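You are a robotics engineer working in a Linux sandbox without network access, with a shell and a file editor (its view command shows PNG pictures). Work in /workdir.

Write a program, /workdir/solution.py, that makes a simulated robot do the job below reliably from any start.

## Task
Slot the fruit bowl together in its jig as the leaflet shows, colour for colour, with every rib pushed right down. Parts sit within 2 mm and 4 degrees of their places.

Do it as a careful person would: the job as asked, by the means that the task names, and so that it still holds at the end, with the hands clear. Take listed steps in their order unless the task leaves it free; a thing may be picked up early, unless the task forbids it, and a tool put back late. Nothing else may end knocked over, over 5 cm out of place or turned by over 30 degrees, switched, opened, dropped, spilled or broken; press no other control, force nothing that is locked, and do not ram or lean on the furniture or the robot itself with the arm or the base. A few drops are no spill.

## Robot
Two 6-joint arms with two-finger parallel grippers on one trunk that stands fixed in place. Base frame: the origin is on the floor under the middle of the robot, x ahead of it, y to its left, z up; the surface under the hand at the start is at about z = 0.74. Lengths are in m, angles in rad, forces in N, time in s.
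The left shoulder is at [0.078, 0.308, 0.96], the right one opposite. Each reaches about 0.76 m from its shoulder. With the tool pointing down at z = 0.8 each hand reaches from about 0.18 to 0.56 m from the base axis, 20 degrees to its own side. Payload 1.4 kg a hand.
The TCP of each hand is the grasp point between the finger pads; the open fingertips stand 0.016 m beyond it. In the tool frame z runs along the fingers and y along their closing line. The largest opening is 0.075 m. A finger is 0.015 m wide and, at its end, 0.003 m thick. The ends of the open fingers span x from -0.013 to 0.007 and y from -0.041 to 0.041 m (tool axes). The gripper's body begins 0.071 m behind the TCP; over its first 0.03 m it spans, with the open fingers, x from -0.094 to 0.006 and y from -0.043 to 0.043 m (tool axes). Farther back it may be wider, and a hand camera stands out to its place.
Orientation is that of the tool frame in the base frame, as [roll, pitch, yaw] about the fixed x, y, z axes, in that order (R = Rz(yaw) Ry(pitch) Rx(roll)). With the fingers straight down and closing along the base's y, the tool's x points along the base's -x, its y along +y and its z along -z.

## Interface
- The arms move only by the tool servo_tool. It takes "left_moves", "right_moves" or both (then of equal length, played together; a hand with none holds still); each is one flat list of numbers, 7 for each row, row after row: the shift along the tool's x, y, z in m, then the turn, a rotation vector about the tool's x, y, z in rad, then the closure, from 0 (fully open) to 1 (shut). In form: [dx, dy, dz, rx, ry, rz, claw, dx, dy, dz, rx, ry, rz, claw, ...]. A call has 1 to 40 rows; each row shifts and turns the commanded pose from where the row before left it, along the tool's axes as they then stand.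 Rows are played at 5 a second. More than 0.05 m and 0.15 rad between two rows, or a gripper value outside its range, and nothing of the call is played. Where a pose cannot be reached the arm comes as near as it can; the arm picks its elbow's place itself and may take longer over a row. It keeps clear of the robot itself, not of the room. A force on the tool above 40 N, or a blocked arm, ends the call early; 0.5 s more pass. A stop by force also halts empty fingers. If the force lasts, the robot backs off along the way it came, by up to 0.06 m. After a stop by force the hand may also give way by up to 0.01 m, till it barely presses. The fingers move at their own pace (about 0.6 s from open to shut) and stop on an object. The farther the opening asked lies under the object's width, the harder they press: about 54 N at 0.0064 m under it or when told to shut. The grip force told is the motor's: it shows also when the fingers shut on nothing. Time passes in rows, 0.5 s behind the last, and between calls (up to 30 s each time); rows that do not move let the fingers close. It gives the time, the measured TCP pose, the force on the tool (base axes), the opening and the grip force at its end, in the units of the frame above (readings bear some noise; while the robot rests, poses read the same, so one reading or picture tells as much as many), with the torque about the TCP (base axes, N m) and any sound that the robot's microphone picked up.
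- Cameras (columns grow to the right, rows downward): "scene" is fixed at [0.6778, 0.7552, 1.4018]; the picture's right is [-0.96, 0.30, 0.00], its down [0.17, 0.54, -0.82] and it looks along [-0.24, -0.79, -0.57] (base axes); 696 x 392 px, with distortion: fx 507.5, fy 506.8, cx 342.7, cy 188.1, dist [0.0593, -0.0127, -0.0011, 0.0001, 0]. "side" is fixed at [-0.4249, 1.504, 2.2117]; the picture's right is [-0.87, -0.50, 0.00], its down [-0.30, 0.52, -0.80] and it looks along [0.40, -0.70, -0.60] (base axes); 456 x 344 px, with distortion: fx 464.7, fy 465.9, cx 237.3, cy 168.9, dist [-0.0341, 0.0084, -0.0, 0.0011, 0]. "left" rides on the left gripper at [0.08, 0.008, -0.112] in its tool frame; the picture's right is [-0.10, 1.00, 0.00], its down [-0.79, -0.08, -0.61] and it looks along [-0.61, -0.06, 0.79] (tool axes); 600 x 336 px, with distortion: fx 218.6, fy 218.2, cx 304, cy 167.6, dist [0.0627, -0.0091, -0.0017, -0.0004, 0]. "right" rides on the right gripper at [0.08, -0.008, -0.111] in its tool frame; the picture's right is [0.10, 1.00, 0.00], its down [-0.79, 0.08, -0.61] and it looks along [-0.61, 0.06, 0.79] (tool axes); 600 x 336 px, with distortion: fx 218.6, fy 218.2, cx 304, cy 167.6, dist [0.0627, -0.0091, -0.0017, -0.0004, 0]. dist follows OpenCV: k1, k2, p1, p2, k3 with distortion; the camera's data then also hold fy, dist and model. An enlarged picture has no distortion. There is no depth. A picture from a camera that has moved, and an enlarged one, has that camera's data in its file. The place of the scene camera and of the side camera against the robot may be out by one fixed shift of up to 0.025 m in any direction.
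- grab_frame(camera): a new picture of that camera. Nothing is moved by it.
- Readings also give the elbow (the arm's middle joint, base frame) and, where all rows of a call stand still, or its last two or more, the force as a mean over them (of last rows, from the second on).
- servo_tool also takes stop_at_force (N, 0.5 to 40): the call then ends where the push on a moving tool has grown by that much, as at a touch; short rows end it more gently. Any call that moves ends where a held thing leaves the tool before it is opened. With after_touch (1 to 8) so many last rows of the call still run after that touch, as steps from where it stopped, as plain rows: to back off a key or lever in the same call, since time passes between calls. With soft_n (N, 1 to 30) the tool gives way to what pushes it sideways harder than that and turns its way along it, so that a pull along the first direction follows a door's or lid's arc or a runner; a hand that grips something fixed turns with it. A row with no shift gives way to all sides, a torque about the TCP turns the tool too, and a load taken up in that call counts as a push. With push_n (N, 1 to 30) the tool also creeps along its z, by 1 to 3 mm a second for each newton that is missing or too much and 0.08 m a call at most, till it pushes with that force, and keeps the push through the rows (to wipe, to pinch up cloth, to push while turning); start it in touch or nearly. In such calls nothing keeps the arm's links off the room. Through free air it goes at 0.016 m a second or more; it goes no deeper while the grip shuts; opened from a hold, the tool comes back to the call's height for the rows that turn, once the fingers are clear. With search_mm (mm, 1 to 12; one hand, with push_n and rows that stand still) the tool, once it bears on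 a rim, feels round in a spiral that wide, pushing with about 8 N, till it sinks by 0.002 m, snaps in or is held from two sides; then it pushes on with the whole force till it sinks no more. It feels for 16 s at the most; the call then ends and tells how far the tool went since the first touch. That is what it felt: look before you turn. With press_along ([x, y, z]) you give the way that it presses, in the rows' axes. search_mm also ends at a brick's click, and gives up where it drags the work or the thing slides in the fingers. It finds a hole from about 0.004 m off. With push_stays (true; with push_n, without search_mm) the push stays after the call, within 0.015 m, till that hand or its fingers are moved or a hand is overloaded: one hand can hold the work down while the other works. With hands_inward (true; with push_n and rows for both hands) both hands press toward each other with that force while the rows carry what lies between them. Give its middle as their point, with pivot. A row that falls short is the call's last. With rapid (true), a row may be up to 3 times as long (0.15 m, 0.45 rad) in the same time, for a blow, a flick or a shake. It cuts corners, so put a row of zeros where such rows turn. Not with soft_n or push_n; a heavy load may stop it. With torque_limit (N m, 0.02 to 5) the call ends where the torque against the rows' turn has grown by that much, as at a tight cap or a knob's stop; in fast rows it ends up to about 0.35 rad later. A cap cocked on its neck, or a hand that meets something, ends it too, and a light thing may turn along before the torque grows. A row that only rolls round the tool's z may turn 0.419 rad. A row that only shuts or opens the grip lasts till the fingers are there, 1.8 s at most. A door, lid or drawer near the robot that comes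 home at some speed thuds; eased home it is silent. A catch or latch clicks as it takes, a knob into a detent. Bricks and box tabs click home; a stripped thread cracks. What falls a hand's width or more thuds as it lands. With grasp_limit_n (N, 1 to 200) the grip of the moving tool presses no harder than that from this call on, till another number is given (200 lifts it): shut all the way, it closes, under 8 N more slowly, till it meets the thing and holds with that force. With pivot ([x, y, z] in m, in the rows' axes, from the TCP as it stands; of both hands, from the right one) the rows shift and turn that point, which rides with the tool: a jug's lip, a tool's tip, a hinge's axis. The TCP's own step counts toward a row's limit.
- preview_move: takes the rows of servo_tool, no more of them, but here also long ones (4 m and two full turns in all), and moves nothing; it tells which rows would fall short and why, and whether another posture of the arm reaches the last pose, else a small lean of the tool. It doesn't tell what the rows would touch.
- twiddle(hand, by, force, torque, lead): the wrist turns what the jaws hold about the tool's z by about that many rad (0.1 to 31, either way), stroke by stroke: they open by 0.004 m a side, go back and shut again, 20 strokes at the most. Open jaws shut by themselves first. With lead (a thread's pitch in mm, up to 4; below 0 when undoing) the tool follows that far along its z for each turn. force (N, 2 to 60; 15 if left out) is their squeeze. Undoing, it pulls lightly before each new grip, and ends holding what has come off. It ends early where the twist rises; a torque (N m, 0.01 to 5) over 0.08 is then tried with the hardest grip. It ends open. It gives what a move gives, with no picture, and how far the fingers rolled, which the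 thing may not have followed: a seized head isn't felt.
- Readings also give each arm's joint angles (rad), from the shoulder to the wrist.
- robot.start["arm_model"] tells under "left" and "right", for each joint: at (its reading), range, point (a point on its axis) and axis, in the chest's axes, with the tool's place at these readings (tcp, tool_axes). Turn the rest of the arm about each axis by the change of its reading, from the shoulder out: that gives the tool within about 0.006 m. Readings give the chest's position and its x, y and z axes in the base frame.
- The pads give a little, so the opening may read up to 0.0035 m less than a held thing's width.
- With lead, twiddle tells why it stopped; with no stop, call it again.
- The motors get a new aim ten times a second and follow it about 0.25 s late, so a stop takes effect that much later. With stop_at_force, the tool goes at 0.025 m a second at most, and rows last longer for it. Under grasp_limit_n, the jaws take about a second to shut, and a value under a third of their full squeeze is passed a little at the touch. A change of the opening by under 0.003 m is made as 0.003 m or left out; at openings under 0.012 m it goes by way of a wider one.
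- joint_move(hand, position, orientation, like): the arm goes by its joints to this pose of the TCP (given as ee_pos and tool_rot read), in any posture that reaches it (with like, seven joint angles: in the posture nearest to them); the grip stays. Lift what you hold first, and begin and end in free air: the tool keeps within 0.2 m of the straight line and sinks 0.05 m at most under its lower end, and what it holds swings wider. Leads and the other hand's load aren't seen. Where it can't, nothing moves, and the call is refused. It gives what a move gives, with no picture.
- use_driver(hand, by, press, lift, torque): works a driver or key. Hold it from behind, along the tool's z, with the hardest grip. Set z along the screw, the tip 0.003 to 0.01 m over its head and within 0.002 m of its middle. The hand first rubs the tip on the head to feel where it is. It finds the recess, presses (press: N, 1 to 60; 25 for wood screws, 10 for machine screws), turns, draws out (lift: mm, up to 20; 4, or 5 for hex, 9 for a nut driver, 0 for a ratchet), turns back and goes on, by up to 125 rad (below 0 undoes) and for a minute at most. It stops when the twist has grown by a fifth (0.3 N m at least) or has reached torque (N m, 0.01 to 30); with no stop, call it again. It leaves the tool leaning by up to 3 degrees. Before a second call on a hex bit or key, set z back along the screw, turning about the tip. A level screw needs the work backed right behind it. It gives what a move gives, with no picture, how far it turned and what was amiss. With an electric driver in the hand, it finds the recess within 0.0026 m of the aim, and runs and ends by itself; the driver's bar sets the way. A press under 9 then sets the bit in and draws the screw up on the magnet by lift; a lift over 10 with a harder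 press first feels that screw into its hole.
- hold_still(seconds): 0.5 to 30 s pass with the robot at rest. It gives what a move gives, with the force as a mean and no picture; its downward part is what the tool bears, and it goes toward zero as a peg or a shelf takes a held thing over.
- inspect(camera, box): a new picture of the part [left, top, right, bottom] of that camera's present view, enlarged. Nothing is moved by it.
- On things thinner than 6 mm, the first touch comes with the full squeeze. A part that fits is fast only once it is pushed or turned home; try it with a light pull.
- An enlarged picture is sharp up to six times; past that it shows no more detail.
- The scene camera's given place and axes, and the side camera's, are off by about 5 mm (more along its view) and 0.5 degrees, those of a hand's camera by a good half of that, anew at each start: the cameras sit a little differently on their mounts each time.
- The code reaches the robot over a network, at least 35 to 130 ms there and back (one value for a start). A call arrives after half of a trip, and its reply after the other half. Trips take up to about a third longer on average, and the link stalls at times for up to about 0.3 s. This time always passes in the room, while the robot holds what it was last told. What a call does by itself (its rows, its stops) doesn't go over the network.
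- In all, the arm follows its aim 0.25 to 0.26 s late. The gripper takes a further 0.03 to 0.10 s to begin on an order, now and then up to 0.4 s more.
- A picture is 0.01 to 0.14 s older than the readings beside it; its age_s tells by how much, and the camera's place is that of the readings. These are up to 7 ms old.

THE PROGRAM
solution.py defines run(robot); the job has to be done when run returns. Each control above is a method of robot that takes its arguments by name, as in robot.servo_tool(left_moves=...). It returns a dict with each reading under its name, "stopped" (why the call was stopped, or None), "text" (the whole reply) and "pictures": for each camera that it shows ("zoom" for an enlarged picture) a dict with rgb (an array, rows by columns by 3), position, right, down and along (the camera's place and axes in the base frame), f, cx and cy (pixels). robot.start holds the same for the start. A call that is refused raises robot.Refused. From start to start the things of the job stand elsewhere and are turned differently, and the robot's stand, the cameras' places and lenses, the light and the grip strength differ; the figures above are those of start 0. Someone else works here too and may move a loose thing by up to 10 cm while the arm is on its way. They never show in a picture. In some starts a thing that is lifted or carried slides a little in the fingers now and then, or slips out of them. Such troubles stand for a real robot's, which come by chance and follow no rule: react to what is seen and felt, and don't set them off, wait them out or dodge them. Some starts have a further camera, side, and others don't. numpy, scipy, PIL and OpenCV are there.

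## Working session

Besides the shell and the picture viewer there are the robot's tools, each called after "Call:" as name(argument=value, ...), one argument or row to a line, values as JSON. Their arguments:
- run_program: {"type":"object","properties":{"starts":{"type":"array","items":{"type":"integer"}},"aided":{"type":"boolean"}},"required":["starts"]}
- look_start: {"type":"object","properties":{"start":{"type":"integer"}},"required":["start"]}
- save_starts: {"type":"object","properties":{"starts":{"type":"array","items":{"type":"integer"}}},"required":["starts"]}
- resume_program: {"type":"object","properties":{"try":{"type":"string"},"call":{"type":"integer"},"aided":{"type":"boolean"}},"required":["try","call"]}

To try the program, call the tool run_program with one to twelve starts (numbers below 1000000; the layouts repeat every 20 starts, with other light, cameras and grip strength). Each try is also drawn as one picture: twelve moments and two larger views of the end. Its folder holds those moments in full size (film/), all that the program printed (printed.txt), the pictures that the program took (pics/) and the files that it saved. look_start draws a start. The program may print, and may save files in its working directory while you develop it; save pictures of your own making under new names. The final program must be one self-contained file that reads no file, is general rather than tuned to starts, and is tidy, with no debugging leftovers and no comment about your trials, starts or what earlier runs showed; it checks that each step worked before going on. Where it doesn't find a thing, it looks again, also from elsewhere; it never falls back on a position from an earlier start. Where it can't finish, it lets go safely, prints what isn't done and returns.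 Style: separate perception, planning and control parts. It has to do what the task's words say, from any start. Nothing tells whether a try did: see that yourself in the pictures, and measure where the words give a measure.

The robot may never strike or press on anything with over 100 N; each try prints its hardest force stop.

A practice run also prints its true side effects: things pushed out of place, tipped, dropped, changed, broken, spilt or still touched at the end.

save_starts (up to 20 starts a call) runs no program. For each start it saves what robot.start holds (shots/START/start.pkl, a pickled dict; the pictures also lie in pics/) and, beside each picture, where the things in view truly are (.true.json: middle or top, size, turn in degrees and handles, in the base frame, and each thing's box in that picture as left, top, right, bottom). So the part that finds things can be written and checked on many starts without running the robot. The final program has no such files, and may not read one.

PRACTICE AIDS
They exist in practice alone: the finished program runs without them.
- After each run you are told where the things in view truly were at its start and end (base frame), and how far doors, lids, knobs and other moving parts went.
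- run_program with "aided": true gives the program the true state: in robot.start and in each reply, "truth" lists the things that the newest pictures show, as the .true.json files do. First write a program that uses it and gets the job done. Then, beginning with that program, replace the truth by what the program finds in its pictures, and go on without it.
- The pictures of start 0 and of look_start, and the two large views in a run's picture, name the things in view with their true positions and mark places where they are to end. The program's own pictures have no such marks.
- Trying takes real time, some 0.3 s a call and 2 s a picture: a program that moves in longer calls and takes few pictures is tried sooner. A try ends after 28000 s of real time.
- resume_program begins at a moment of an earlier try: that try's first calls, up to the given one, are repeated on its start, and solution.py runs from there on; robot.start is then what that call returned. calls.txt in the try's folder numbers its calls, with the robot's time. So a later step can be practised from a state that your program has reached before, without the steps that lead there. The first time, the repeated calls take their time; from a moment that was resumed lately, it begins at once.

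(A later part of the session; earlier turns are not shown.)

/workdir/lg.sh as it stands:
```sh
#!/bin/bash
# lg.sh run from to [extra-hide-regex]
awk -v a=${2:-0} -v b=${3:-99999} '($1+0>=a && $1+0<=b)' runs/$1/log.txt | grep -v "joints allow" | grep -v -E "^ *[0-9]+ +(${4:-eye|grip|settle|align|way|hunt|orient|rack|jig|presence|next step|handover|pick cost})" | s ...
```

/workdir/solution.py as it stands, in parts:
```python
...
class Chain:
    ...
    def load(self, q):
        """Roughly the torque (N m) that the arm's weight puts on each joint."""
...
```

Call:
run_program(
  starts=[120,121,122,123,124,125,126,127,128,129,131,133],
)

```text
start 120: the program ran to its end; ended at 1121 s after 799 calls; force stops 0; side effects: none; picture: runs/021_start120/film.png
truly, at the start (base frame, m): long maple rib middle [0.558, 0.203, 0.785], turned -6.0 degrees; long padauk rib middle [0.568, 0.298, 0.785], turned -6.0 degrees; long walnut rib middle [0.551, 0.139, 0.785], turned -6.0 degrees; long walnut rib middle [0.561, 0.235, 0.785], turned -6.0 degrees; long padauk rib middle [0.555, 0.171, 0.785], turned -6.0 degrees; long maple rib middle [0.565, 0.267, 0.785], turned -6.0 degrees; short maple rib middle [0.499, -0.356, 0.785], turned -6.0 degrees; short oak rib middle [0.509, -0.26, 0.784], turned -6.0 degrees; short padauk rib middle [0.493, -0.42, 0.784], turned -6.0 degrees; short walnut rib middle [0.506, -0.292, 0.784], turned -6.0 degrees; short padauk rib middle [0.513, -0.229, 0.784], turned -6.0 degrees; short oak rib middle [0.496, -0.388, 0.784], turned -6.0 degrees; short maple rib middle [0.503, -0.324, 0.785], turned -6.0 degrees
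truly, at the end (base frame, m): long maple rib middle [0.616, -0.053, 0.785], turned -96.0 degrees; long padauk rib middle [0.481, -0.039, 0.785], turned -96.0 degrees; long walnut rib middle [0.549, -0.046, 0.785], turned -96.0 degrees; long walnut rib middle [0.515, -0.043, 0.785], turned -96.0 degrees; long padauk rib middle [0.583, -0.05, 0.785], turned -96.0 degrees; long maple rib middle [0.447, -0.036, 0.785], turned -96.0 degrees; short maple rib middle [0.543, 0.057, 0.785], turned 174.0 degrees; short oak rib middle [0.539, 0.023, 0.784], turned -6.0 degrees; short padauk rib middle [0.528, -0.079, 0.784], turned -6.0 degrees; short walnut rib middle [0.532, -0.045, 0.784], turned -6.0 degrees; short padauk rib middle [0.536, -0.011, 0.784], turned -6.0 degrees; short oak rib middle [0.525, -0.112, 0.785], turned -6.0 degrees; short maple rib middle [0.521, -0.146, 0.785], turned -6.0 degrees
Trying again: the right arm's move ended early (the pose is out of reach).
Trying again: the short oak rib slipped out of the right hand.
Trying again: the short maple rib slipped out of the right hand.
The bowl is together, with every rib right down.

start 121: the program ran to its end; ended at 1489 s after 1096 calls; force stops 0; side effects: none; picture: runs/021_start121/film.png
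truly, at the start (base frame, m): long maple rib middle [0.558, 0.153, 0.785], turned -6.0 degrees; long padauk rib middle [0.568, 0.248, 0.785], turned -6.0 degrees; long walnut rib middle [0.551, 0.089, 0.785], turned -6.0 degrees; long walnut rib middle [0.561, 0.185, 0.785], turned -6.0 degrees; long padauk rib middle [0.555, 0.121, 0.785], turned -6.0 degrees; long maple rib middle [0.565, 0.217, 0.785], turned -6.0 degrees; short maple rib middle [0.499, -0.406, 0.785], turned -6.0 degrees; short oak rib middle [0.509, -0.31, 0.784], turned -6.0 degrees; short padauk rib middle [0.493, -0.47, 0.784], turned -6.0 degrees; short walnut rib middle [0.506, -0.342, 0.784], turned -6.0 degrees; short padauk rib middle [0.513, -0.279, 0.784], turned -6.0 degrees; short oak rib middle [0.496, -0.438, 0.784], turned -6.0 degrees; short maple rib middle [0.503, -0.374, 0.785], turned -6.0 degrees
truly, at the end (base frame, m): long maple rib middle [0.616, -0.103, 0.785], turned -96.0 degrees; long padauk rib middle [0.481, -0.089, 0.785], turned -96.0 degrees; long walnut rib middle [0.515, -0.093, 0.785], turned -96.0 degrees; long walnut rib middle [0.549, -0.096, 0.785], turned -96.0 degrees; long padauk rib middle [0.583, -0.1, 0.785], turned -96.0 degrees; long maple rib middle [0.447, -0.086, 0.785], turned -96.0 degrees; short maple rib middle [0.521, -0.196, 0.785], turned -6.0 degrees; short oak rib middle [0.539, -0.027, 0.784], turned -6.0 degrees; short padauk rib middle [0.528, -0.128, 0.784], turned -6.0 degrees; short walnut rib middle [0.532, -0.095, 0.784], turned -6.0 degrees; short padauk rib middle [0.536, -0.061, 0.784], turned -6.0 degrees; short oak rib middle [0.525, -0.162, 0.784], turned -6.0 degrees; short maple rib middle [0.542, 0.007, 0.785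], turned 174.0 degrees
Trying again: the long walnut rib slipped out of the right hand.
Trying again: the long maple rib does not come into line with its slots.
Trying again: the short oak rib does not come into line with its slots.
Trying again: the short oak rib slid in the right hand.
Trying again: the short oak rib slid in the right hand.
Trying again: the short oak rib does not come into line with its slots.
Trying again: the short oak rib does not come into line with its slots.
Trying again: the short oak rib slipped out of the right hand.
Trying again: the short maple rib slipped out of the right hand.
The bowl is together, with every rib right down.

start 122: the program ran to its end; ended at 696 s after 458 calls; force stops 0; side effects: none; picture: runs/021_start122/film.png
truly, at the start (base frame, m): long maple rib middle [0.558, 0.203, 0.785], turned -6.0 degrees; long padauk rib middle [0.568, 0.298, 0.785], turned -6.0 degrees; long walnut rib middle [0.551, 0.139, 0.785], turned -6.0 degrees; long walnut rib middle [0.561, 0.235, 0.785], turned -6.0 degrees; long padauk rib middle [0.555, 0.171, 0.785], turned -6.0 degrees; long maple rib middle [0.565, 0.267, 0.785], turned -6.0 degrees; short maple rib middle [0.499, -0.356, 0.785], turned -6.0 degrees; short oak rib middle [0.509, -0.26, 0.784], turned -6.0 degrees; short padauk rib middle [0.493, -0.42, 0.784], turned -6.0 degrees; short walnut rib middle [0.506, -0.292, 0.784], turned -6.0 degrees; short padauk rib middle [0.513, -0.229, 0.784], turned -6.0 degrees; short oak rib middle [0.496, -0.388, 0.784], turned -6.0 degrees; short maple rib middle [0.503, -0.324, 0.785], turned -6.0 degrees
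truly, at the end (base frame, m): long maple rib middle [0.558, 0.203, 0.785], turned -6.0 degrees; long padauk rib middle [0.507, 0.013, 0.778], turned -65.0 degrees; long walnut rib middle [0.549, -0.047, 0.785], turned -96.0 degrees; long walnut rib middle [0.516, -0.043, 0.785], turned -96.0 degrees; long padauk rib middle [0.583, -0.05, 0.785], turned -96.0 degrees; long maple rib middle [0.442, -0.036, 0.798], turned -97.0 degrees; short maple rib middle [0.499, -0.356, 0.785], turned -6.0 degrees; short oak rib middle [0.509, -0.26, 0.784], turned -6.0 degrees; short padauk rib middle [0.493, -0.42, 0.784], turned -6.0 degrees; short walnut rib middle [0.506, -0.292, 0.784], turned -6.0 degrees; short padauk rib middle [0.513, -0.229, 0.784], turned -6.0 degrees; short oak rib middle [0.496, -0.388, 0.784], turned -6.0 degrees; short maple rib middle [0.503, -0.324, 0.785], turned -6.0 degrees
Trying again: the long maple rib slipped out of the left hand.
Trying again: the pictures don't show what was expected.
Trying again: the pictures don't show what was expected.
Trying again: the pictures don't show what was expected.
Trying again: the pictures don't show what was expected.
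Trying again: the pictures don't show what was expected.
Trying again: the pictures don't show what was expected.
Trying again: the pictures don't show what was expected.
Trying again: the pictures don't show what was expected.
Trying again: the pictures don't show what was expected.
Trying again: the pictures don't show what was expected.
Trying again: the pictures don't show what was expected.
The bowl is not finished: the long maple rib could not be fitted. 4 of its 13 ribs are set in.

start 123: the program ran to its end; ended at 1172 s after 814 calls; force stops 0; side effects: none; picture: runs/021_start123/film.png
truly, at the start (base frame, m): long maple rib middle [0.558, 0.203, 0.785], turned -6.0 degrees; long padauk rib middle [0.568, 0.298, 0.785], turned -6.0 degrees; long walnut rib middle [0.551, 0.139, 0.785], turned -6.0 degrees; long walnut rib middle [0.561, 0.235, 0.785], turned -6.0 degrees; long padauk rib middle [0.555, 0.171, 0.785], turned -6.0 degrees; long maple rib middle [0.565, 0.267, 0.785], turned -6.0 degrees; short maple rib middle [0.499, -0.356, 0.785], turned -6.0 degrees; short oak rib middle [0.509, -0.26, 0.784], turned -6.0 degrees; short padauk rib middle [0.493, -0.42, 0.784], turned -6.0 degrees; short walnut rib middle [0.506, -0.292, 0.784], turned -6.0 degrees; short padauk rib middle [0.513, -0.229, 0.784], turned -6.0 degrees; short oak rib middle [0.496, -0.388, 0.784], turned -6.0 degrees; short maple rib middle [0.503, -0.324, 0.785], turned -6.0 degrees
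truly, at the end (base frame, m): long maple rib middle [0.616, -0.053, 0.785], turned -96.0 degrees; long padauk rib middle [0.481, -0.04, 0.785], turned -96.0 degrees; long walnut rib middle [0.515, -0.043, 0.785], turned -96.0 degrees; long walnut rib middle [0.549, -0.046, 0.785], turned -96.0 degrees; long padauk rib middle [0.583, -0.05, 0.785], turned -96.0 degrees; long maple rib middle [0.447, -0.036, 0.785], turned -96.0 degrees; short maple rib middle [0.521, -0.146, 0.785], turned -6.0 degrees; short oak rib middle [0.539, 0.023, 0.785], turned -6.0 degrees; short padauk rib middle [0.528, -0.078, 0.784], turned -6.0 degrees; short walnut rib middle [0.532, -0.045, 0.784], turned -6.0 degrees; short padauk rib middle [0.536, -0.011, 0.784], turned -6.0 degrees; short oak rib middle [0.525, -0.112, 0.784], turned -6.0 degrees; short maple rib middle [0.542, 0.057, 0.785], turned 174.0 degrees
Trying again: the long padauk rib slipped out of the left hand.
Trying again: the long padauk rib slid in the left hand.
Trying again: the long maple rib slipped out of the left hand.
Trying again: the long maple rib slid in the left hand.
Trying again: the right arm's move ended early (the pose is out of reach).
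The bowl is together, with every rib right down.

start 124: the program ran to its end; ended at 1247 s after 911 calls; force stops 0; side effects: none; picture: runs/021_start124/film.png
truly, at the start (base frame, m): long maple rib middle [0.558, 0.203, 0.785], turned -6.0 degrees; long padauk rib middle [0.568, 0.298, 0.785], turned -6.0 degrees; long walnut rib middle [0.551, 0.139, 0.785], turned -6.0 degrees; long walnut rib middle [0.561, 0.235, 0.785], turned -6.0 degrees; long padauk rib middle [0.555, 0.171, 0.785], turned -6.0 degrees; long maple rib middle [0.565, 0.267, 0.785], turned -6.0 degrees; short maple rib middle [0.499, -0.356, 0.785], turned -6.0 degrees; short oak rib middle [0.509, -0.26, 0.784], turned -6.0 degrees; short padauk rib middle [0.493, -0.42, 0.784], turned -6.0 degrees; short walnut rib middle [0.506, -0.292, 0.784], turned -6.0 degrees; short padauk rib middle [0.513, -0.229, 0.784], turned -6.0 degrees; short oak rib middle [0.496, -0.388, 0.784], turned -6.0 degrees; short maple rib middle [0.503, -0.324, 0.785], turned -6.0 degrees
truly, at the end (base frame, m): long maple rib middle [0.616, -0.054, 0.785], turned -96.0 degrees; long padauk rib middle [0.481, -0.04, 0.785], turned -96.0 degrees; long walnut rib middle [0.515, -0.043, 0.785], turned -96.0 degrees; long walnut rib middle [0.549, -0.047, 0.785], turned -96.0 degrees; long padauk rib middle [0.582, -0.05, 0.785], turned -96.0 degrees; long maple rib middle [0.447, -0.036, 0.785], turned -96.0 degrees; short maple rib middle [0.521, -0.146, 0.785], turned -6.0 degrees; short oak rib middle [0.539, 0.023, 0.784], turned -6.0 degrees; short padauk rib middle [0.528, -0.078, 0.784], turned -6.0 degrees; short walnut rib middle [0.532, -0.045, 0.784], turned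 -6.0 degrees; short padauk rib middle [0.535, -0.011, 0.784], turned -6.0 degrees; short oak rib middle [0.525, -0.112, 0.784], turned -6.0 degrees; short maple rib middle [0.542, 0.056, 0.785], turned 174.0 degrees
Trying again: the long maple rib does not come into line with its slots.
Trying again: the long maple rib does not come into line with its slots.
Trying again: the long maple rib does not come into line with its slots.
Trying again: the right arm's move ended early (the pose is out of reach).
Trying again: the short padauk rib slipped out of the right hand.
The bowl is together, with every rib right down.

start 125: the program ran to its end; ended at 1408 s after 811 calls; force stops 0; side effects: none; picture: runs/021_start125/film.png
truly, at the start (base frame, m): long maple rib middle [0.558, 0.203, 0.785], turned -6.0 degrees; long padauk rib middle [0.568, 0.298, 0.785], turned -6.0 degrees; long walnut rib middle [0.551, 0.139, 0.785], turned -6.0 degrees; long walnut rib middle [0.561, 0.235, 0.785], turned -6.0 degrees; long padauk rib middle [0.555, 0.171, 0.785], turned -6.0 degrees; long maple rib middle [0.565, 0.267, 0.785], turned -6.0 degrees; short maple rib middle [0.499, -0.356, 0.785], turned -6.0 degrees; short oak rib middle [0.509, -0.26, 0.784], turned -6.0 degrees; short padauk rib middle [0.493, -0.42, 0.784], turned -6.0 degrees; short walnut rib middle [0.506, -0.292, 0.784], turned -6.0 degrees; short padauk rib middle [0.513, -0.229, 0.784], turned -6.0 degrees; short oak rib middle [0.496, -0.388, 0.784], turned -6.0 degrees; short maple rib middle [0.503, -0.324, 0.785], turned -6.0 degrees
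truly, at the end (base frame, m): long maple rib middle [0.616, -0.053, 0.785], turned -96.0 degrees; long padauk rib middle [0.481, -0.039, 0.785], turned 84.0 degrees; long walnut rib middle [0.515, -0.043, 0.785], turned -96.0 degrees; long walnut rib middle [0.549, -0.046, 0.785], turned -96.0 degrees; long padauk rib middle [0.582, -0.05, 0.785], turned -96.0 degrees; long maple rib middle [0.447, -0.036, 0.785], turned -96.0 degrees; short maple rib middle [0.499, -0.356, 0.785], turned -6.0 degrees; short oak rib middle [0.51, -0.255, 0.784], turned -6.0 degrees; short padauk rib middle [0.543, -0.315, 0.763], turned -15.0 degrees; short walnut rib middle [0.531, -0.045, 0.784], turned -6.0 degrees; short padauk rib middle [0.513, -0.229, 0.784], turned -6.0 degrees; short oak rib middle [0.496, -0.388, 0.784], turned -6.0 degrees; short maple rib middle [0.502, -0.329, 0.785], turned -6.0 degrees
Trying again: the long padauk rib slipped out of the left hand.
Trying again: the long maple rib slipped out of the left hand.
Trying again: the short padauk rib slipped out of the right hand.
Trying again: the short padauk rib can't be taken hold of.
Trying again: the short padauk rib can't be taken hold of.
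Trying again: the short padauk rib can't be taken hold of.
Trying again: the short padauk rib can't be taken hold of.
Trying again: the short padauk rib can't be taken hold of.
Trying again: the short padauk rib can't be taken hold of.
Trying again: the short padauk rib can't be taken hold of.
Trying again: the short padauk rib can't be taken hold of.
Trying again: the short padauk rib can't be taken hold of.
Trying again: the short padauk rib can't be taken hold of.
Trying again: the short padauk rib can't be taken hold of.
The bowl is not finished: the short padauk rib could not be fitted. 7 of its 13 ribs are set in.

start 126: the program ran to its end; ended at 1531 s after 1199 calls; force stops 0; side effects: none; picture: runs/021_start126/film.png
truly, at the start (base frame, m): long maple rib middle [0.558, 0.103, 0.785], turned -6.0 degrees; long padauk rib middle [0.568, 0.198, 0.785], turned -6.0 degrees; long walnut rib middle [0.551, 0.039, 0.785], turned -6.0 degrees; long walnut rib middle [0.561, 0.135, 0.785], turned -6.0 degrees; long padauk rib middle [0.555, 0.071, 0.785], turned -6.0 degrees; long maple rib middle [0.565, 0.167, 0.785], turned -6.0 degrees; short maple rib middle [0.499, -0.456, 0.785], turned -6.0 degrees; short oak rib middle [0.509, -0.36, 0.784], turned -6.0 degrees; short padauk rib middle [0.493, -0.52, 0.784], turned -6.0 degrees; short walnut rib middle [0.506, -0.392, 0.784], turned -6.0 degrees; short padauk rib middle [0.513, -0.329, 0.784], turned -6.0 degrees; short oak rib middle [0.496, -0.488, 0.784], turned -6.0 degrees; short maple rib middle [0.503, -0.424, 0.785], turned -6.0 degrees; bow tie middle [0.384, 0.761, 0.748], turned -84.0 degrees
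truly, at the end (base frame, m): long maple rib middle [0.616, -0.153, 0.785], turned -96.0 degrees; long padauk rib middle [0.481, -0.14, 0.785], turned -96.0 degrees; long walnut rib middle [0.515, -0.143, 0.785], turned 84.0 degrees; long walnut rib middle [0.549, -0.147, 0.785], turned -96.0 degrees; long padauk rib middle [0.583, -0.15, 0.785], turned 84.0 degrees; long maple rib middle [0.447, -0.136, 0.785], turned -96.0 degrees; short maple rib middle [0.522, -0.246, 0.785], turned -6.0 degrees; short oak rib middle [0.539, -0.077, 0.784], turned -6.0 degrees; short padauk rib middle [0.528, -0.179, 0.784], turned -6.0 degrees; short walnut rib middle [0.532, -0.145, 0.784], turned -6.0 degrees; short padauk rib middle [0.535, -0.111, 0.784], turned -6.0 degrees; short oak rib middle [0.525, -0.212, 0.784], turned -6.0 degrees; short maple rib middle [0.542, -0.043, 0.785], turned -6.0 degrees
Trying again: the long padauk rib slipped out of the right hand.
Trying again: the short padauk rib does not come into line with its slots.
Trying again: the short padauk rib does not come into line with its slots.
Trying again: the short padauk rib does not come into line with its slots.
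Trying again: the short padauk rib does not come into line with its slots.
Trying again: the short oak rib does not come into line with its slots.
Trying again: the short oak rib does not come into line with its slots.
Trying again: the short oak rib does not come into line with its slots.
Trying again: the short maple rib slipped out of the right hand.
Trying again: the short maple rib does not come into line with its slots.
Trying again: the short maple rib does not come into line with its slots.
The bowl is together, with every rib right down.

start 127: the program ran to its end; ended at 1285 s after 918 calls; force stops 0; side effects: none; picture: runs/021_start127/film.png
truly, at the start (base frame, m): long maple rib middle [0.558, 0.203, 0.785], turned -6.0 degrees; long padauk rib middle [0.568, 0.298, 0.785], turned -6.0 degrees; long walnut rib middle [0.551, 0.139, 0.785], turned -6.0 degrees; long walnut rib middle [0.561, 0.235, 0.785], turned -6.0 degrees; long padauk rib middle [0.555, 0.171, 0.785], turned -6.0 degrees; long maple rib middle [0.565, 0.267, 0.785], turned -6.0 degrees; short maple rib middle [0.499, -0.356, 0.785], turned -6.0 degrees; short oak rib middle [0.509, -0.26, 0.784], turned -6.0 degrees; short padauk rib middle [0.493, -0.42, 0.784], turned -6.0 degrees; short walnut rib middle [0.506, -0.292, 0.784], turned -6.0 degrees; short padauk rib middle [0.513, -0.229, 0.784], turned -6.0 degrees; short oak rib middle [0.496, -0.388, 0.784], turned -6.0 degrees; short maple rib middle [0.503, -0.324, 0.785], turned -6.0 degrees
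truly, at the end (base frame, m): long maple rib middle [0.616, -0.053, 0.785], turned -96.0 degrees; long padauk rib middle [0.481, -0.04, 0.785], turned -96.0 degrees; long walnut rib middle [0.549, -0.047, 0.785], turned -96.0 degrees; long walnut rib middle [0.515, -0.043, 0.785], turned -96.0 degrees; long padauk rib middle [0.583, -0.05, 0.785], turned -96.0 degrees; long maple rib middle [0.447, -0.036, 0.785], turned -96.0 degrees; short maple rib middle [0.521, -0.146, 0.785], turned -6.0 degrees; short oak rib middle [0.539, 0.023, 0.784], turned 174.0 degrees; short padauk rib middle [0.528, -0.078, 0.784], turned -6.0 degrees; short walnut rib middle [0.532, -0.045, 0.784], turned -6.0 degrees; short padauk rib middle [0.535, -0.011, 0.784], turned -6.0 degrees; short oak rib middle [0.525, -0.112, 0.784], turned -6.0 degrees; short maple rib middle [0.542, 0.057, 0.785], turned 174.0 degrees
Trying again: the long walnut rib slipped out of the left hand.
Trying again: the long maple rib slipped out of the left hand.
Trying again: the short oak rib slipped out of the right hand.
Trying again: the left arm's move ended early (the pose is out of reach).
Trying again: the right hand has no free way.
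The bowl is together, with every rib right down.

start 128: the program ran to its end; ended at 1644 s after 1143 calls; force stops 0; side effects: none; picture: runs/021_start128/film.png
truly, at the start (base frame, m): long maple rib middle [0.558, 0.203, 0.785], turned -6.0 degrees; long padauk rib middle [0.568, 0.298, 0.785], turned -6.0 degrees; long walnut rib middle [0.551, 0.139, 0.785], turned -6.0 degrees; long walnut rib middle [0.561, 0.235, 0.785], turned -6.0 degrees; long padauk rib middle [0.555, 0.171, 0.785], turned -6.0 degrees; long maple rib middle [0.565, 0.267, 0.785], turned -6.0 degrees; short maple rib middle [0.499, -0.356, 0.785], turned -6.0 degrees; short oak rib middle [0.509, -0.26, 0.784], turned -6.0 degrees; short padauk rib middle [0.493, -0.42, 0.784], turned -6.0 degrees; short walnut rib middle [0.506, -0.292, 0.784], turned -6.0 degrees; short padauk rib middle [0.513, -0.229, 0.784], turned -6.0 degrees; short oak rib middle [0.496, -0.388, 0.784], turned -6.0 degrees; short maple rib middle [0.503, -0.324, 0.785], turned -6.0 degrees
truly, at the end (base frame, m): long maple rib middle [0.616, -0.053, 0.785], turned -96.0 degrees; long padauk rib middle [0.481, -0.039, 0.785], turned -96.0 degrees; long walnut rib middle [0.515, -0.043, 0.785], turned -96.0 degrees; long walnut rib middle [0.549, -0.047, 0.785], turned -96.0 degrees; long padauk rib middle [0.583, -0.05, 0.785], turned -96.0 degrees; long maple rib middle [0.447, -0.036, 0.785], turned -96.0 degrees; short maple rib middle [0.522, -0.146, 0.785], turned -6.0 degrees; short oak rib middle [0.539, 0.023, 0.784], turned -6.0 degrees; short padauk rib middle [0.528, -0.079, 0.784], turned -6.0 degrees; short walnut rib middle [0.532, -0.045, 0.784], turned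 -6.0 degrees; short padauk rib middle [0.535, -0.011, 0.784], turned -6.0 degrees; short oak rib middle [0.525, -0.112, 0.784], turned -6.0 degrees; short maple rib middle [0.542, 0.057, 0.785], turned 174.0 degrees
Trying again: the long walnut rib slipped out of the right hand.
Trying again: the long walnut rib does not come into line with its slots.
Trying again: the long padauk rib slipped out of the left hand.
Trying again: the long padauk rib slipped out of the left hand.
Trying again: the short padauk rib slipped out of the right hand.
Trying again: the right arm's move ended early (the pose is out of reach).
Trying again: the short oak rib is not where it was.
Trying again: the short maple rib slipped out of the right hand.
The bowl is together, with every rib right down.

start 129: the program ran to its end; ended at 1206 s after 911 calls; force stops 0; side effects: none; picture: runs/021_start129/film.png
truly, at the start (base frame, m): long maple rib middle [0.558, 0.203, 0.785], turned -6.0 degrees; long padauk rib middle [0.568, 0.298, 0.785], turned -6.0 degrees; long walnut rib middle [0.551, 0.139, 0.785], turned -6.0 degrees; long walnut rib middle [0.561, 0.235, 0.785], turned -6.0 degrees; long padauk rib middle [0.555, 0.171, 0.785], turned -6.0 degrees; long maple rib middle [0.565, 0.267, 0.785], turned -6.0 degrees; short maple rib middle [0.499, -0.356, 0.785], turned -6.0 degrees; short oak rib middle [0.509, -0.26, 0.784], turned -6.0 degrees; short padauk rib middle [0.493, -0.42, 0.784], turned -6.0 degrees; short walnut rib middle [0.506, -0.292, 0.784], turned -6.0 degrees; short padauk rib middle [0.513, -0.229, 0.784], turned -6.0 degrees; short oak rib middle [0.496, -0.388, 0.784], turned -6.0 degrees; short maple rib middle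 [0.503, -0.324, 0.785], turned -6.0 degrees
truly, at the end (base frame, m): long maple rib middle [0.447, -0.036, 0.785], turned -96.0 degrees; long padauk rib middle [0.481, -0.039, 0.785], turned -96.0 degrees; long walnut rib middle [0.515, -0.043, 0.785], turned -96.0 degrees; long walnut rib middle [0.549, -0.046, 0.785], turned -96.0 degrees; long padauk rib middle [0.583, -0.05, 0.785], turned -96.0 degrees; long maple rib middle [0.616, -0.053, 0.785], turned -96.0 degrees; short maple rib middle [0.521, -0.146, 0.785], turned -6.0 degrees; short oak rib middle [0.539, 0.023, 0.784], turned -6.0 degrees; short padauk rib middle [0.528, -0.078, 0.784], turned -6.0 degrees; short walnut rib middle [0.532, -0.045, 0.784], turned -6.0 degrees; short padauk rib middle [0.535, -0.011, 0.784], turned -6.0 degrees; short oak rib middle [0.525, -0.112, 0.784], turned -6.0 degrees; short maple rib middle [0.543, 0.057, 0.785], turned 174.0 degrees
Trying again: the long walnut rib slipped out of the left hand.
Trying again: the short walnut rib slipped out of the right hand.
Trying again: the short oak rib slipped out of the right hand.
The bowl is together, with every rib right down.

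start 131: the program ran to its end; ended at 1107 s after 748 calls; force stops 0; side effects: none; picture: runs/021_start131/film.png
truly, at the start (base frame, m): long maple rib middle [0.558, 0.103, 0.785], turned -6.0 degrees; long padauk rib middle [0.568, 0.198, 0.785], turned -6.0 degrees; long walnut rib middle [0.551, 0.039, 0.785], turned -6.0 degrees; long walnut rib middle [0.561, 0.135, 0.785], turned -6.0 degrees; long padauk rib middle [0.555, 0.071, 0.785], turned -6.0 degrees; long maple rib middle [0.565, 0.167, 0.785], turned -6.0 degrees; short maple rib middle [0.499, -0.456, 0.785], turned -6.0 degrees; short oak rib middle [0.509, -0.36, 0.784], turned -6.0 degrees; short padauk rib middle [0.493, -0.52, 0.784], turned -6.0 degrees; short walnut rib middle [0.506, -0.392, 0.784], turned -6.0 degrees; short padauk rib middle [0.513, -0.329, 0.784], turned -6.0 degrees; short oak rib middle [0.496, -0.488, 0.784], turned -6.0 degrees; short maple rib middle [0.503, -0.424, 0.785], turned -6.0 degrees; bow tie middle [0.384, 0.761, 0.748], turned -84.0 degrees
truly, at the end (base frame, m): long maple rib middle [0.616, -0.154, 0.785], turned 84.0 degrees; long padauk rib middle [0.481, -0.139, 0.785], turned -96.0 degrees; long walnut rib middle [0.515, -0.143, 0.785], turned 84.0 degrees; long walnut rib middle [0.549, -0.146, 0.785], turned -96.0 degrees; long padauk rib middle [0.583, -0.15, 0.785], turned -96.0 degrees; long maple rib middle [0.447, -0.136, 0.785], turned -96.0 degrees; short maple rib middle [0.521, -0.246, 0.785], turned -6.0 degrees; short oak rib middle [0.539, -0.077, 0.784], turned -6.0 degrees; short padauk rib middle [0.528, -0.178, 0.784], turned -6.0 degrees; short walnut rib middle [0.532, -0.145, 0.784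], turned -6.0 degrees; short padauk rib middle [0.535, -0.111, 0.784], turned -6.0 degrees; short oak rib middle [0.525, -0.212, 0.784], turned -6.0 degrees; short maple rib middle [0.543, -0.043, 0.785], turned -6.0 degrees
Trying again: the short walnut rib slipped out of the right hand.
Trying again: the short walnut rib slid in the right hand.
The bowl is together, with every rib right down.

start 133: the program ran to its end; ended at 1839 s after 1338 calls; force stops 0; side effects: none; picture: runs/021_start133/film.png
truly, at the start (base frame, m): long maple rib middle [0.558, 0.153, 0.785], turned -6.0 degrees; long padauk rib middle [0.568, 0.248, 0.785], turned -6.0 degrees; long walnut rib middle [0.551, 0.089, 0.785], turned -6.0 degrees; long walnut rib middle [0.561, 0.185, 0.785], turned -6.0 degrees; long padauk rib middle [0.555, 0.121, 0.785], turned -6.0 degrees; long maple rib middle [0.565, 0.217, 0.785], turned -6.0 degrees; short maple rib middle [0.499, -0.406, 0.785], turned -6.0 degrees; short oak rib middle [0.509, -0.31, 0.784], turned -6.0 degrees; short padauk rib middle [0.493, -0.47, 0.784], turned -6.0 degrees; short walnut rib middle [0.506, -0.342, 0.784], turned -6.0 degrees; short padauk rib middle [0.513, -0.279, 0.784], turned -6.0 degrees; short oak rib middle [0.496, -0.438, 0.784], turned -6.0 degrees; short maple rib middle [0.503, -0.374, 0.785], turned -6.0 degrees
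truly, at the end (base frame, m): long maple rib middle [0.617, -0.103, 0.785], turned -96.0 degrees; long padauk rib middle [0.481, -0.09, 0.785], turned -96.0 degrees; long walnut rib middle [0.515, -0.093, 0.785], turned -96.0 degrees; long walnut rib middle [0.549, -0.097, 0.785], turned -96.0 degrees; long padauk rib middle [0.583, -0.1, 0.785], turned -96.0 degrees; long maple rib middle [0.447, -0.086, 0.785], turned -96.0 degrees; short maple rib middle [0.521, -0.196, 0.785], turned -6.0 degrees; short oak rib middle [0.539, -0.027, 0.784], turned -6.0 degrees; short padauk rib middle [0.529, -0.129, 0.784], turned -6.0 degrees; short walnut rib middle [0.532, -0.095, 0.784], turned -6.0 degrees; short padauk rib middle [0.536, -0.061, 0.784], turned -6.0 degrees; short oak rib middle [0.525, -0.162, 0.784], turned -6.0 degrees; short maple rib middle [0.543, 0.007, 0.785], turned -6.0 degrees
Trying again: the long walnut rib slipped out of the left hand.
Trying again: the long walnut rib slipped out of the right hand.
Trying again: the long padauk rib slipped out of the left hand.
Trying again: the long padauk rib slid in the right hand.
Trying again: the long maple rib slid in the left hand.
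Trying again: the long maple rib does not come into line with its slots.
Trying again: the short maple rib slipped out of the right hand.
Trying again: the short maple rib does not come into line with its slots.
Trying again: the short maple rib does not go into its slots.
Trying again: the short maple rib does not go into its slots.
Trying again: the short maple rib does not come into line with its slots.
Trying again: the pictures don't show what was expected.
Trying again: the pictures don't show what was expected.
Trying again: the pictures don't show what was expected.
Trying again: the pictures don't show what was expected.
Trying again: the pictures don't show what was expected.
Trying again: the pictures don't show what was expected.
Trying again: the pictures don't show what was expected.
Trying again: the pictures don't show what was expected.
Trying again: the pictures don't show what was expected.
The bowl is not finished: the short maple rib could not be fitted. 12 of its 13 ribs are set in.
```

```bash
cd /workdir && for s in 120 123 124 127 128; do echo == $s; grep -n -B4 "ended early" runs/021_start$s/log.txt | sed 's/  */ /g' | cut -c1-260; done
```

```text
== 120
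449- 409 eye right [ 0.0 -0.2 0.1 -0.0 -0.1 -0.0] sup 0.74
450- 409 grip [-0.0 -0.0 -0.0 0.0 -0.0 0.0] sup [0.74, 0.26] doubt [0.3 0.5 0.3 0.5 0.2 0.2]
451- 409 align [-1.2 0.6 -2.1 0.2 -0.1 0.1]
452- 410 TEXT ['right hand out of reach, approached as far as the arm can: row 5 (row 5: the arm would meet the other arm; short by 0.004 m and 0.0 rad)']
453: 412 TROUBLE the right arm's move ended early (the pose is out of reach)
== 123
555- 512 eye right [-0.1 -0.4 0.0 -0.0 0.0 -0.0] sup 0.82
556- 512 grip [-0.0 -0.1 -0.1 -0.0 -0.0 0.0] sup [0.73, 0.33] doubt [0.3 0.5 0.3 0.5 0.2 0.2]
557- 512 align [-0.2 -0.4 -0.5 0.3 0.2 0.1]
558- 513 TEXT ['right hand out of reach, approached as far as the arm can: row 5 (row 5: the arm would meet the other arm; short by 0.004 m and 0.0 rad)']
559: 515 TROUBLE the right arm's move ended early (the pose is out of reach)
== 124
571- 489 eye left [ 0.1 -0.6 0.2 0.0 0.0 0.0] sup 0.81
572- 489 eye right [-0.6 -0.5 0.5 0.2 -0.2 0.1] sup 0.82
573- 489 grip [-0.2 0.8 0.0 0.1 -0.1 -0.1] sup [0.71, 0.27] doubt [0.3 0.5 0.3 0.5 0.2 0.2]
574- 490 TEXT ['right hand out of reach, approached as far as the arm can: row 4 (row 4: the arm would meet the other arm; short by 0.004 m and 0.0 rad)']
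575: 492 TROUBLE the right arm's move ended early (the pose is out of reach)
== 127
733- 695 grasp right [-0.2 -0.3 -0.7 -0.3 -0.4 -0.1] width 6 6
734- 695 next step 8.3 right [-34.0 -0.0 26.4]
735- 695 way left 1.5 0.963 False
736- 697 TEXT ['left hand out of reach, approached as far as the arm can: row 24 (row 24: the arm would meet the other arm; short by 0.003 m and 0.0 rad)']
737: 699 TROUBLE the left arm's move ended early (the pose is out of reach)
== 128
820- 796 eye right [ 0.0 0.7 0.6 0.1 -0.1 0.0] sup 0.77
821- 796 grip [-0.1 -0.3 0.4 -0.1 -0.1 -0.2] sup [0.82, 0.21] doubt [0.5 0.6 0.5 0.6 0.3 0.2]
822- 796 down 0 low 0 [-0.4 0.1 1.1 -0.5 -0.4 0.0]
823- 799 TEXT ['right hand out of reach, approached as far as the arm can: row 2 (row 2: the arm would meet the other arm; short by 0.003 m and 0.0 rad)']
824: 801 TROUBLE the right arm's move ended early (the pose is out of reach)
```

```bash
cd /workdir && for s in 121 124 126 128; do echo == $s; grep -n "come into line" runs/021_start$s/log.txt | cut -c1-100; done; c=$(grep "come into line" runs/021_start124/log.txt | head -1 | awk '{print $1}'); ./lg.sh 021_start124 $((c-40)) $((c+2)) 'way|hunt|eye' 170
```

```text
== 121
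485: 446 TROUBLE the long maple rib does not come into line with its slots
780: 682 TROUBLE the short oak rib does not come into line with its slots
843: 723 TROUBLE the short oak rib does not come into line with its slots
914: 763 TROUBLE the short oak rib does not come into line with its slots
== 124
449: 389 TROUBLE the long maple rib does not come into line with its slots
490: 420 TROUBLE the long maple rib does not come into line with its slots
530: 449 TROUBLE the long maple rib does not come into line with its slots
== 126
701: 651 TROUBLE the short padauk rib does not come into line with its slots
774: 705 TROUBLE the short padauk rib does not come into line with its slots
814: 734 TROUBLE the short padauk rib does not come into line with its slots
854: 763 TROUBLE the short padauk rib does not come into line with its slots
949: 842 TROUBLE the short oak rib does not come into line with its slots
1030: 909 TROUBLE the short oak rib does not come into line with its slots
1070: 938 TROUBLE the short oak rib does not come into line with its slots
1270:1118 TROUBLE the short maple rib does not come into line with its slots
1339:1168 TROUBLE the short maple rib does not come into line with its slots
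== 128
244: 232 TROUBLE the long walnut rib does not come into line with its slots
 350 grip [-0.0 -0.0 -0.0 -0.0 -0.0 -0.0] sup [0.48, 0.59] doubt [0.4 0.3 0.4 0.3 0.2 0.1]
 351 settle right [ 2.0 2.3 0.7 -0.3 0.2 0.3]
 352 settle right [-1.8 -1.3 0.4 0.4 -0.9 -0.4]
 353 settle right [-0.4 -1.4 -0.2 0.4 -0.3 -0.2]
 354 settle right [-0.0 -0.2 -0.2 0.2 -0.3 0.2]
 356 grip [-0.0 0.0 0.0 0.1 -0.0 0.0] sup [0.47, 0.55] doubt [0.4 0.2 0.5 0.3 0.2 0.1]
 357 grasp right [ 0.5 0.2 0.4 -0.2 0.3 -0.1] width 6 6
 361 next step 4.2 right [59.6 -0.0 36.7]
 361 SET IN lean 0.0 [ 16.7 116.3 80.9 81.8 77.2 -123.0]
 368 grip [ 1.0 -1.1 -0.2 -0.1 -0.2 -0.0] sup [0.64, 0.81] doubt [0.5 0.3 0.3 0.4 0.2 0.2]
 371 grip [ 0.1 -0.0 -0.2 -0.0 -0.1 0.0] sup [0.72, 0.78] doubt [0.6 0.3 0.4 0.3 0.3 0.2]
 371 align [ 0.1 -4.1 -12.5 -1.0 -0.2 0.0]
 371 settle right [-0.0 3.9 12.5 1.0 0.2 -0.0]
 372 settle right [ 0.9 1.4 -0.3 0.6 0.0 -0.1]
 373 settle right [ 1.7 -6.0 -6.4 -0.7 -0.0 -0.0]
 376 grip [ 0.1 0.1 0.1 -0.0 -0.0 -0.1] sup [0.65, 0.79] doubt [0.5 0.3 0.4 0.3 0.2 0.2]
 376 align [ 2.2 -0.9 -4.0 -0.8 -0.9 -0.2]
 376 settle right [-2.1 0.8 4.0 0.8 0.9 0.2]
 377 settle right [-0.7 -0.4 0.5 0.5 0.5 0.1]
 379 grip [ 0.1 -0.0 -0.1 -0.0 0.1 0.0] sup [0.62, 0.77] doubt [0.5 0.3 0.4 0.3 0.2 0.2]
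 379 align [ 0.8 1.1 -0.0 -0.3 -0.5 -0.1]
 379 settle right [-0.8 -1.1 0.0 0.3 0.5 0.1]
 380 settle right [-1.4 3.7 0.2 1.4 0.6 -0.0]
 381 settle right [ 0.9 -1.9 -3.2 0.3 0.0 -0.1]
 384 grip [-0.1 -0.0 0.2 0.0 -0.0 -0.0] sup [0.64, 0.8] doubt [0.5 0.3 0.4 0.3 0.2 0.2]
 384 align [ 1.4 -3.5 -0.1 -1.4 -0.7 0.1]
 384 settle right [-1.4 3.5 0.2 1.4 0.7 -0.1]
 385 settle right [-0.4 1.0 0.8 0.9 0.5 -0.1]
 386 settle right [ 0.5 -2.4 -0.3 0.2 0.2 -0.2]
 389 grip [ 0.0 0.0 0.1 -0.0 -0.0 0.0] sup [0.65, 0.81] doubt [0.5 0.3 0.3 0.3 0.2 0.2]
 389 align [ 1.1 -2.2 1.1 -1.3 -0.6 0.1]
 389 TROUBLE the long maple rib does not come into line with its slots
 391 next step 4.5 right [58.8 1.1 36.3]
 391 SET IN lean 0.0 [ 16.4 117.0 80.0 81.1 76.8 -123.1]
```

```bash
cd /workdir && cat > /tmp/pl.py <<'E'
import sys,pickle,numpy as np
np.set_printoptions(precision=1,suppress=True,linewidth=220,floatmode='fixed')
run,a,b,side=sys.argv[1],int(sys.argv[2]),int(sys.argv[3]),sys.argv[4]
st,log=pickle.load(open(f'/workdir/runs/{run}/log.pkl','rb'))
P=[e for e in log if e['tag']=='play' and e['side']==side]
for p,e in zip(P,P[1:]):
    if a<=e['call']<=b: print(e['call'],'daim',(e['aim']-p['aim'])*1e3,'dq',(e['q']-p['q'])*1e3,'lead',(e['aim']-e['q'])*1e3)
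for e in log:
    if e['tag']=='before' and a<=e['call']<=b: L=e['lag'][side];q=e['q'][side]
print('lag',L*1e3,'q',q*100)
E
python3 /tmp/pl.py 021_start124 362 420 right | sed 's/  */ /g'; diff <(sed -n '/def settle/,/def view/p' old/src_014/*.py 2>/dev/null) <(sed -n '/def settle/,/def view/p' src/g_control.py) | head -60
```

```text
363 daim [ -92.5 683.9 -945.4 241.3 23.5 45.1] dq [ -85.2 698.7 -991.6 277.0 17.0 43.7] lead [ -2.8 -12.7 47.9 -41.1 -1.4 4.0]
369 daim [ -4.6 20.1 45.2 -74.2 -19.8 -7.6] dq [ -3.6 19.2 88.6 -111.3 -12.7 -2.9] lead [ -3.8 -11.7 4.5 -4.0 -8.5 -0.7]
372 daim [ 3.0 4.1 -54.7 48.4 3.9 2.2] dq [ 0.2 -8.7 -29.9 28.5 -0.5 1.8] lead [ -1.0 1.1 -20.3 15.9 -4.2 -0.3]
373 daim [ 1.3 -0.5 10.7 -29.8 15.4 0.9] dq [ 0.0 8.5 -39.5 10.6 6.3 -2.9] lead [ 0.3 -7.9 29.9 -24.4 4.9 3.5]
374 daim [ 0.7 4.0 17.1 11.2 2.4 -1.0] dq [ 1.9 2.9 25.4 2.3 6.8 -0.5] lead [ -1.0 -6.8 21.6 -15.5 0.5 3.0]
377 daim [ 0.9 3.3 -10.4 -6.8 -20.8 -0.5] dq [-1.4 -1.4 -7.1 0.3 -4.2 0.3] lead [ 1.3 -2.1 18.2 -22.6 -16.1 2.2]
380 daim [ 0.3 -0.1 -6.4 25.9 -6.4 -0.1] dq [-0.2 1.9 -7.0 22.6 -2.7 -1.5] lead [ 1.9 -4.2 18.8 -19.3 -19.7 3.6]
381 daim [ -0.2 2.1 -8.9 -15.2 -2.8 -1.0] dq [ 0.2 5.9 -17.5 -9.2 -4.5 0.3] lead [ 1.5 -8.0 27.4 -25.3 -18.0 2.3]
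382 daim [ 0.0 4.0 -13.2 39.7 26.4 -0.4] dq [-0.5 6.0 -8.7 27.2 3.5 -4.4] lead [ 2.0 -9.9 22.9 -12.7 5.0 6.3]
385 daim [ 0.5 2.3 -4.6 -21.6 -17.4 -1.0] dq [ 2.0 -1.7 10.8 -20.7 -0.2 2.0] lead [ 0.5 -6.0 7.4 -13.6 -12.2 3.3]
386 daim [ 0.6 3.0 -3.2 -4.7 4.4 6.6] dq [-0.5 2.3 -5.6 -9.3 -0.5 -0.1] lead [ 1.5 -5.2 9.8 -9.0 -7.3 10.0]
387 daim [ 0.0 2.6 -4.4 23.7 1.9 4.1] dq [ 0.3 -0.5 -10.4 29.1 1.0 1.8] lead [ 1.3 -2.0 15.8 -14.5 -6.4 12.3]
393 daim [ -4.6 -39.8 22.3 -1.7 -8.3 -4.1] dq [ -3.3 -21.8 14.4 -9.9 -4.1 -0.7] lead [ -0.1 -20.0 23.8 -6.3 -10.6 8.8]
398 daim [ 2.7 4.8 49.8 -60.1 12.7 2.2] dq [ 0.6 4.7 37.5 -38.0 3.1 2.8] lead [ 2.1 -19.9 36.1 -28.5 -1.0 8.3]
401 daim [ 0.7 8.4 -11.6 -6.8 -12.0 -2.8] dq [ 1.3 1.7 20.4 -30.1 0.1 0.8] lead [ 1.5 -13.3 4.1 -5.2 -13.1 4.7]
402 daim [ 0.0 5.6 -41.6 47.6 -2.2 -1.4] dq [ 0.7 -2.0 -24.7 35.1 0.9 -1.2] lead [ 0.8 -5.7 -12.8 7.3 -16.1 4.5]
403 daim [ 0.4 1.8 8.1 -21.6 6.3 -1.3] dq [ -0.9 10.2 -33.6 -3.3 -0.9 1.0] lead [ 2.1 -14.0 28.9 -11.1 -8.9 2.2]
406 daim [-0.1 4.3 -3.5 26.8 -4.2 -0.2] dq [-0.6 -2.5 33.4 17.0 -6.7 -2.9] lead [ 2.6 -7.2 -8.0 -1.3 -6.4 4.9]
407 daim [ -0.5 2.6 -20.0 -0.6 14.8 -1.5] dq [ -0.1 1.4 -31.5 3.4 5.8 -0.7] lead [ 2.2 -6.0 3.5 -5.2 2.6 4.1]
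408 daim [-0.3 2.0 -0.1 18.3 -3.1 -1.1] dq [-0.1 -1.8 -1.0 13.7 0.9 1.6] lead [ 2.0 -2.2 4.4 -0.7 -1.4 1.4]
411 daim [ 0.4 0.3 0.2 -16.6 -0.0 -0.5] dq [ 0.2 -0.5 -0.4 -3.7 0.4 -1.8] lead [ 2.3 -1.5 5.0 -13.6 -1.8 2.7]
412 daim [ -0.4 -0.3 29.1 -22.1 -0.9 -0.4] dq [ 1.0 11.5 28.3 -30.2 -3.8 -2.6] lead [ 0.9 -13.2 5.9 -5.5 1.2 4.9]
413 daim [ 0.3 5.6 -46.8 40.8 -2.3 8.1] dq [ -0.9 -9.9 -33.8 28.2 -1.1 7.2] lead [ 2.1 2.3 -7.0 7.1 -0.1 5.7]
416 daim [ 0.4 -4.5 52.6 -41.4 10.9 -14.2] dq [ -0.1 6.1 38.1 -35.9 7.7 -5.3] lead [ 2.6 -8.2 7.5 1.6 3.2 -3.2]
417 daim [ -0.5 3.1 -45.3 37.3 -19.8 2.6] dq [ -0.1 -3.6 -60.2 54.8 -2.2 -7.1] lead [ 2.2 -1.5 22.4 -15.9 -14.4 6.4]
418 daim [ -0.3 -0.3 37.6 -31.1 5.5 9.7] dq [ 0.7 2.4 44.8 -31.7 1.1 5.5] lead [ 1.2 -4.2 15.2 -15.3 -10.1 10.6]
lag [[ -3.4 -10.0 -8.7 -10.9 -11.2 -3.5]
 [ 6.5 5.9 15.4 6.1 4.2 7.3]] q [ 16.4 118.5 72.8 89.1 77.5 -123.7]
13c13
<             aim = np.where(sense == 0, (self.q + self.aim) / 2, self.q + turns + play + sense * lead)
---
>             aim = np.where(sense == 0, (self.q + self.lag.mean(0) + self.aim) / 2, self.q + turns + play + sense * lead)
```

```bash
cd /workdir && ./lg.sh 021_start126 615 652 'way|hunt|eye|grip' 170; python3 /tmp/pl.py 021_start126 622 652 right | sed 's/  */ /g'
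```

```text
 615 settle right [-1.8 -0.6 -1.7 0.4 -0.2 0.0]
 616 settle right [ 0.1 0.8 -0.2 -0.1 -0.2 0.0]
 618 settle right [-4.0 0.9 -1.5 -0.0 -0.4 -0.0]
 619 settle right [-0.7 -0.3 -0.9 0.4 0.1 -0.0]
 621 grasp right [ 0.8 -0.2 1.0 -0.3 -0.0 0.1] width 6 6
 622 next step 5.8 right [-34.6 -0.0 18.4]
 622 SET IN lean 0.0 [ 43.7 88.6 122.1 81.6 173.7 49.6]
 631 align [-3.2 -0.6 -5.1 -0.1 0.1 -0.1]
 631 settle right [ 3.2 0.6 5.1 0.1 -0.1 0.1]
 632 settle right [ 1.6 0.8 5.8 -0.1 0.7 0.2]
 633 settle right [ 1.9 0.5 4.9 -0.1 0.7 -0.1]
 636 align [-1.6 -0.3 -3.1 0.2 -0.8 -0.0]
 636 settle right [ 1.6 0.3 3.1 -0.2 0.8 0.0]
 637 settle right [ 0.2 -0.8 4.7 -0.6 1.2 0.0]
 638 settle right [ 1.3 1.1 3.4 -0.1 0.9 0.1]
 641 align [ 1.9 0.6 -3.0 0.5 -1.7 -0.1]
 641 settle right [-1.8 -0.6 3.1 -0.5 1.7 0.1]
 642 settle right [2.3 0.8 2.8 0.1 0.2 0.0]
 643 settle right [-2.3 -2.4 2.0 -0.4 1.2 -0.1]
 646 align [ 2.3 2.2 -1.8 0.6 -1.2 -0.1]
 646 settle right [-2.2 -2.2 1.9 -0.6 1.2 0.1]
 647 settle right [-2.0 -2.2 1.8 -0.6 1.2 0.1]
 648 settle right [-1.8 -2.2 1.7 -0.4 1.5 0.1]
 651 align [ 2.1 2.0 -1.0 0.5 -1.7 -0.2]
 651 TROUBLE the short padauk rib does not come into line with its slots
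622 daim [ -1.4 -70.9 -40.7 104.6 -4.2 -1.5] dq [ -0.2 -44.3 -30.1 89.4 -1.6 -0.0] lead [ 4.6 -15.8 -25.7 19.2 -5.0 4.1]
624 daim [ 473.9 218.8 -520.3 355.8 126.3 461.9] dq [ 471.0 173.9 -513.5 362.6 106.8 454.6] lead [ 7.5 29.1 -32.6 12.4 14.6 11.4]
629 daim [ -9.7 19.9 56.1 -74.1 2.6 -4.9] dq [ -2.6 23.4 49.5 -80.0 5.4 4.4] lead [ 0.4 25.6 -25.9 18.4 11.8 2.1]
632 daim [ 1.2 -38.5 9.9 -26.6 4.8 -8.2] dq [ 2.3 -10.2 24.5 -28.7 5.0 0.3] lead [ -0.7 -2.7 -40.5 20.4 11.6 -6.5]
633 daim [ 2.2 6.6 -10.8 23.5 -4.1 -4.7] dq [-1.6 -1.1 -2.1 3.6 -3.1 -5.4] lead [ 3.1 5.0 -49.2 40.3 10.5 -5.8]
634 daim [ 0.3 -17.1 19.9 -16.7 -3.6 5.2] dq [ 2.7 -4.4 -0.7 0.6 2.1 2.0] lead [ 0.7 -7.7 -28.5 22.9 4.8 -2.6]
637 daim [ 1.3 8.5 11.1 -30.4 -0.8 3.6] dq [ -2.0 -1.5 11.6 -19.5 -2.6 -0.4] lead [ 4.1 2.3 -29.0 12.0 6.6 1.4]
638 daim [ -0.2 4.1 -20.4 30.5 9.4 1.6] dq [ 2.3 0.8 -8.2 16.5 6.3 0.7] lead [ 1.6 5.6 -41.3 26.0 9.8 2.2]
639 daim [ 1.1 2.5 16.0 -31.7 -3.2 1.2] dq [ -1.0 -0.8 5.5 -19.1 -1.1 -1.1] lead [ 3.6 8.9 -30.8 13.4 7.6 4.5]
642 daim [ 0.0 35.3 -54.1 66.0 -16.3 0.4] dq [ 1.1 11.5 -29.0 45.0 -4.2 0.9] lead [ 2.6 32.7 -55.9 34.4 -4.5 3.9]
643 daim [ 0.6 -11.1 23.3 -42.8 3.9 0.3] dq [ 1.0 1.6 -2.3 -18.8 -0.1 0.2] lead [ 2.2 20.0 -30.3 10.4 -0.6 4.0]
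644 daim [ 0.8 -4.7 10.5 14.9 18.9 0.2] dq [-0.1 -1.6 4.0 -2.0 0.9 -0.0] lead [ 3.0 16.9 -23.9 27.3 17.5 4.3]
647 daim [ 0.4 -3.7 7.9 4.1 3.5 -8.7] dq [-0.2 -1.4 1.7 -0.4 -0.0 -0.2] lead [ 3.6 14.6 -17.7 31.8 21.0 -4.2]
648 daim [ 0.0 -2.0 4.2 -0.3 5.2 -3.3] dq [ 2.5 -4.8 9.1 -7.7 6.5 0.1] lead [ 1.1 17.4 -22.6 39.1 19.7 -7.7]
649 daim [ 1.3 -3.4 6.6 -8.1 4.0 6.1] dq [-0.1 -4.7 8.4 -7.0 0.1 1.4] lead [ 2.5 18.7 -24.4 38.0 23.6 -2.9]
lag [[ -0.6 -2.1 -18.7 -0.0 -6.1 -0.9]
 [ 8.0 23.2 0.0 13.6 12.6 10.0]] q [ 44.1 83.1 121.8 84.4 175.0 49.6]
```

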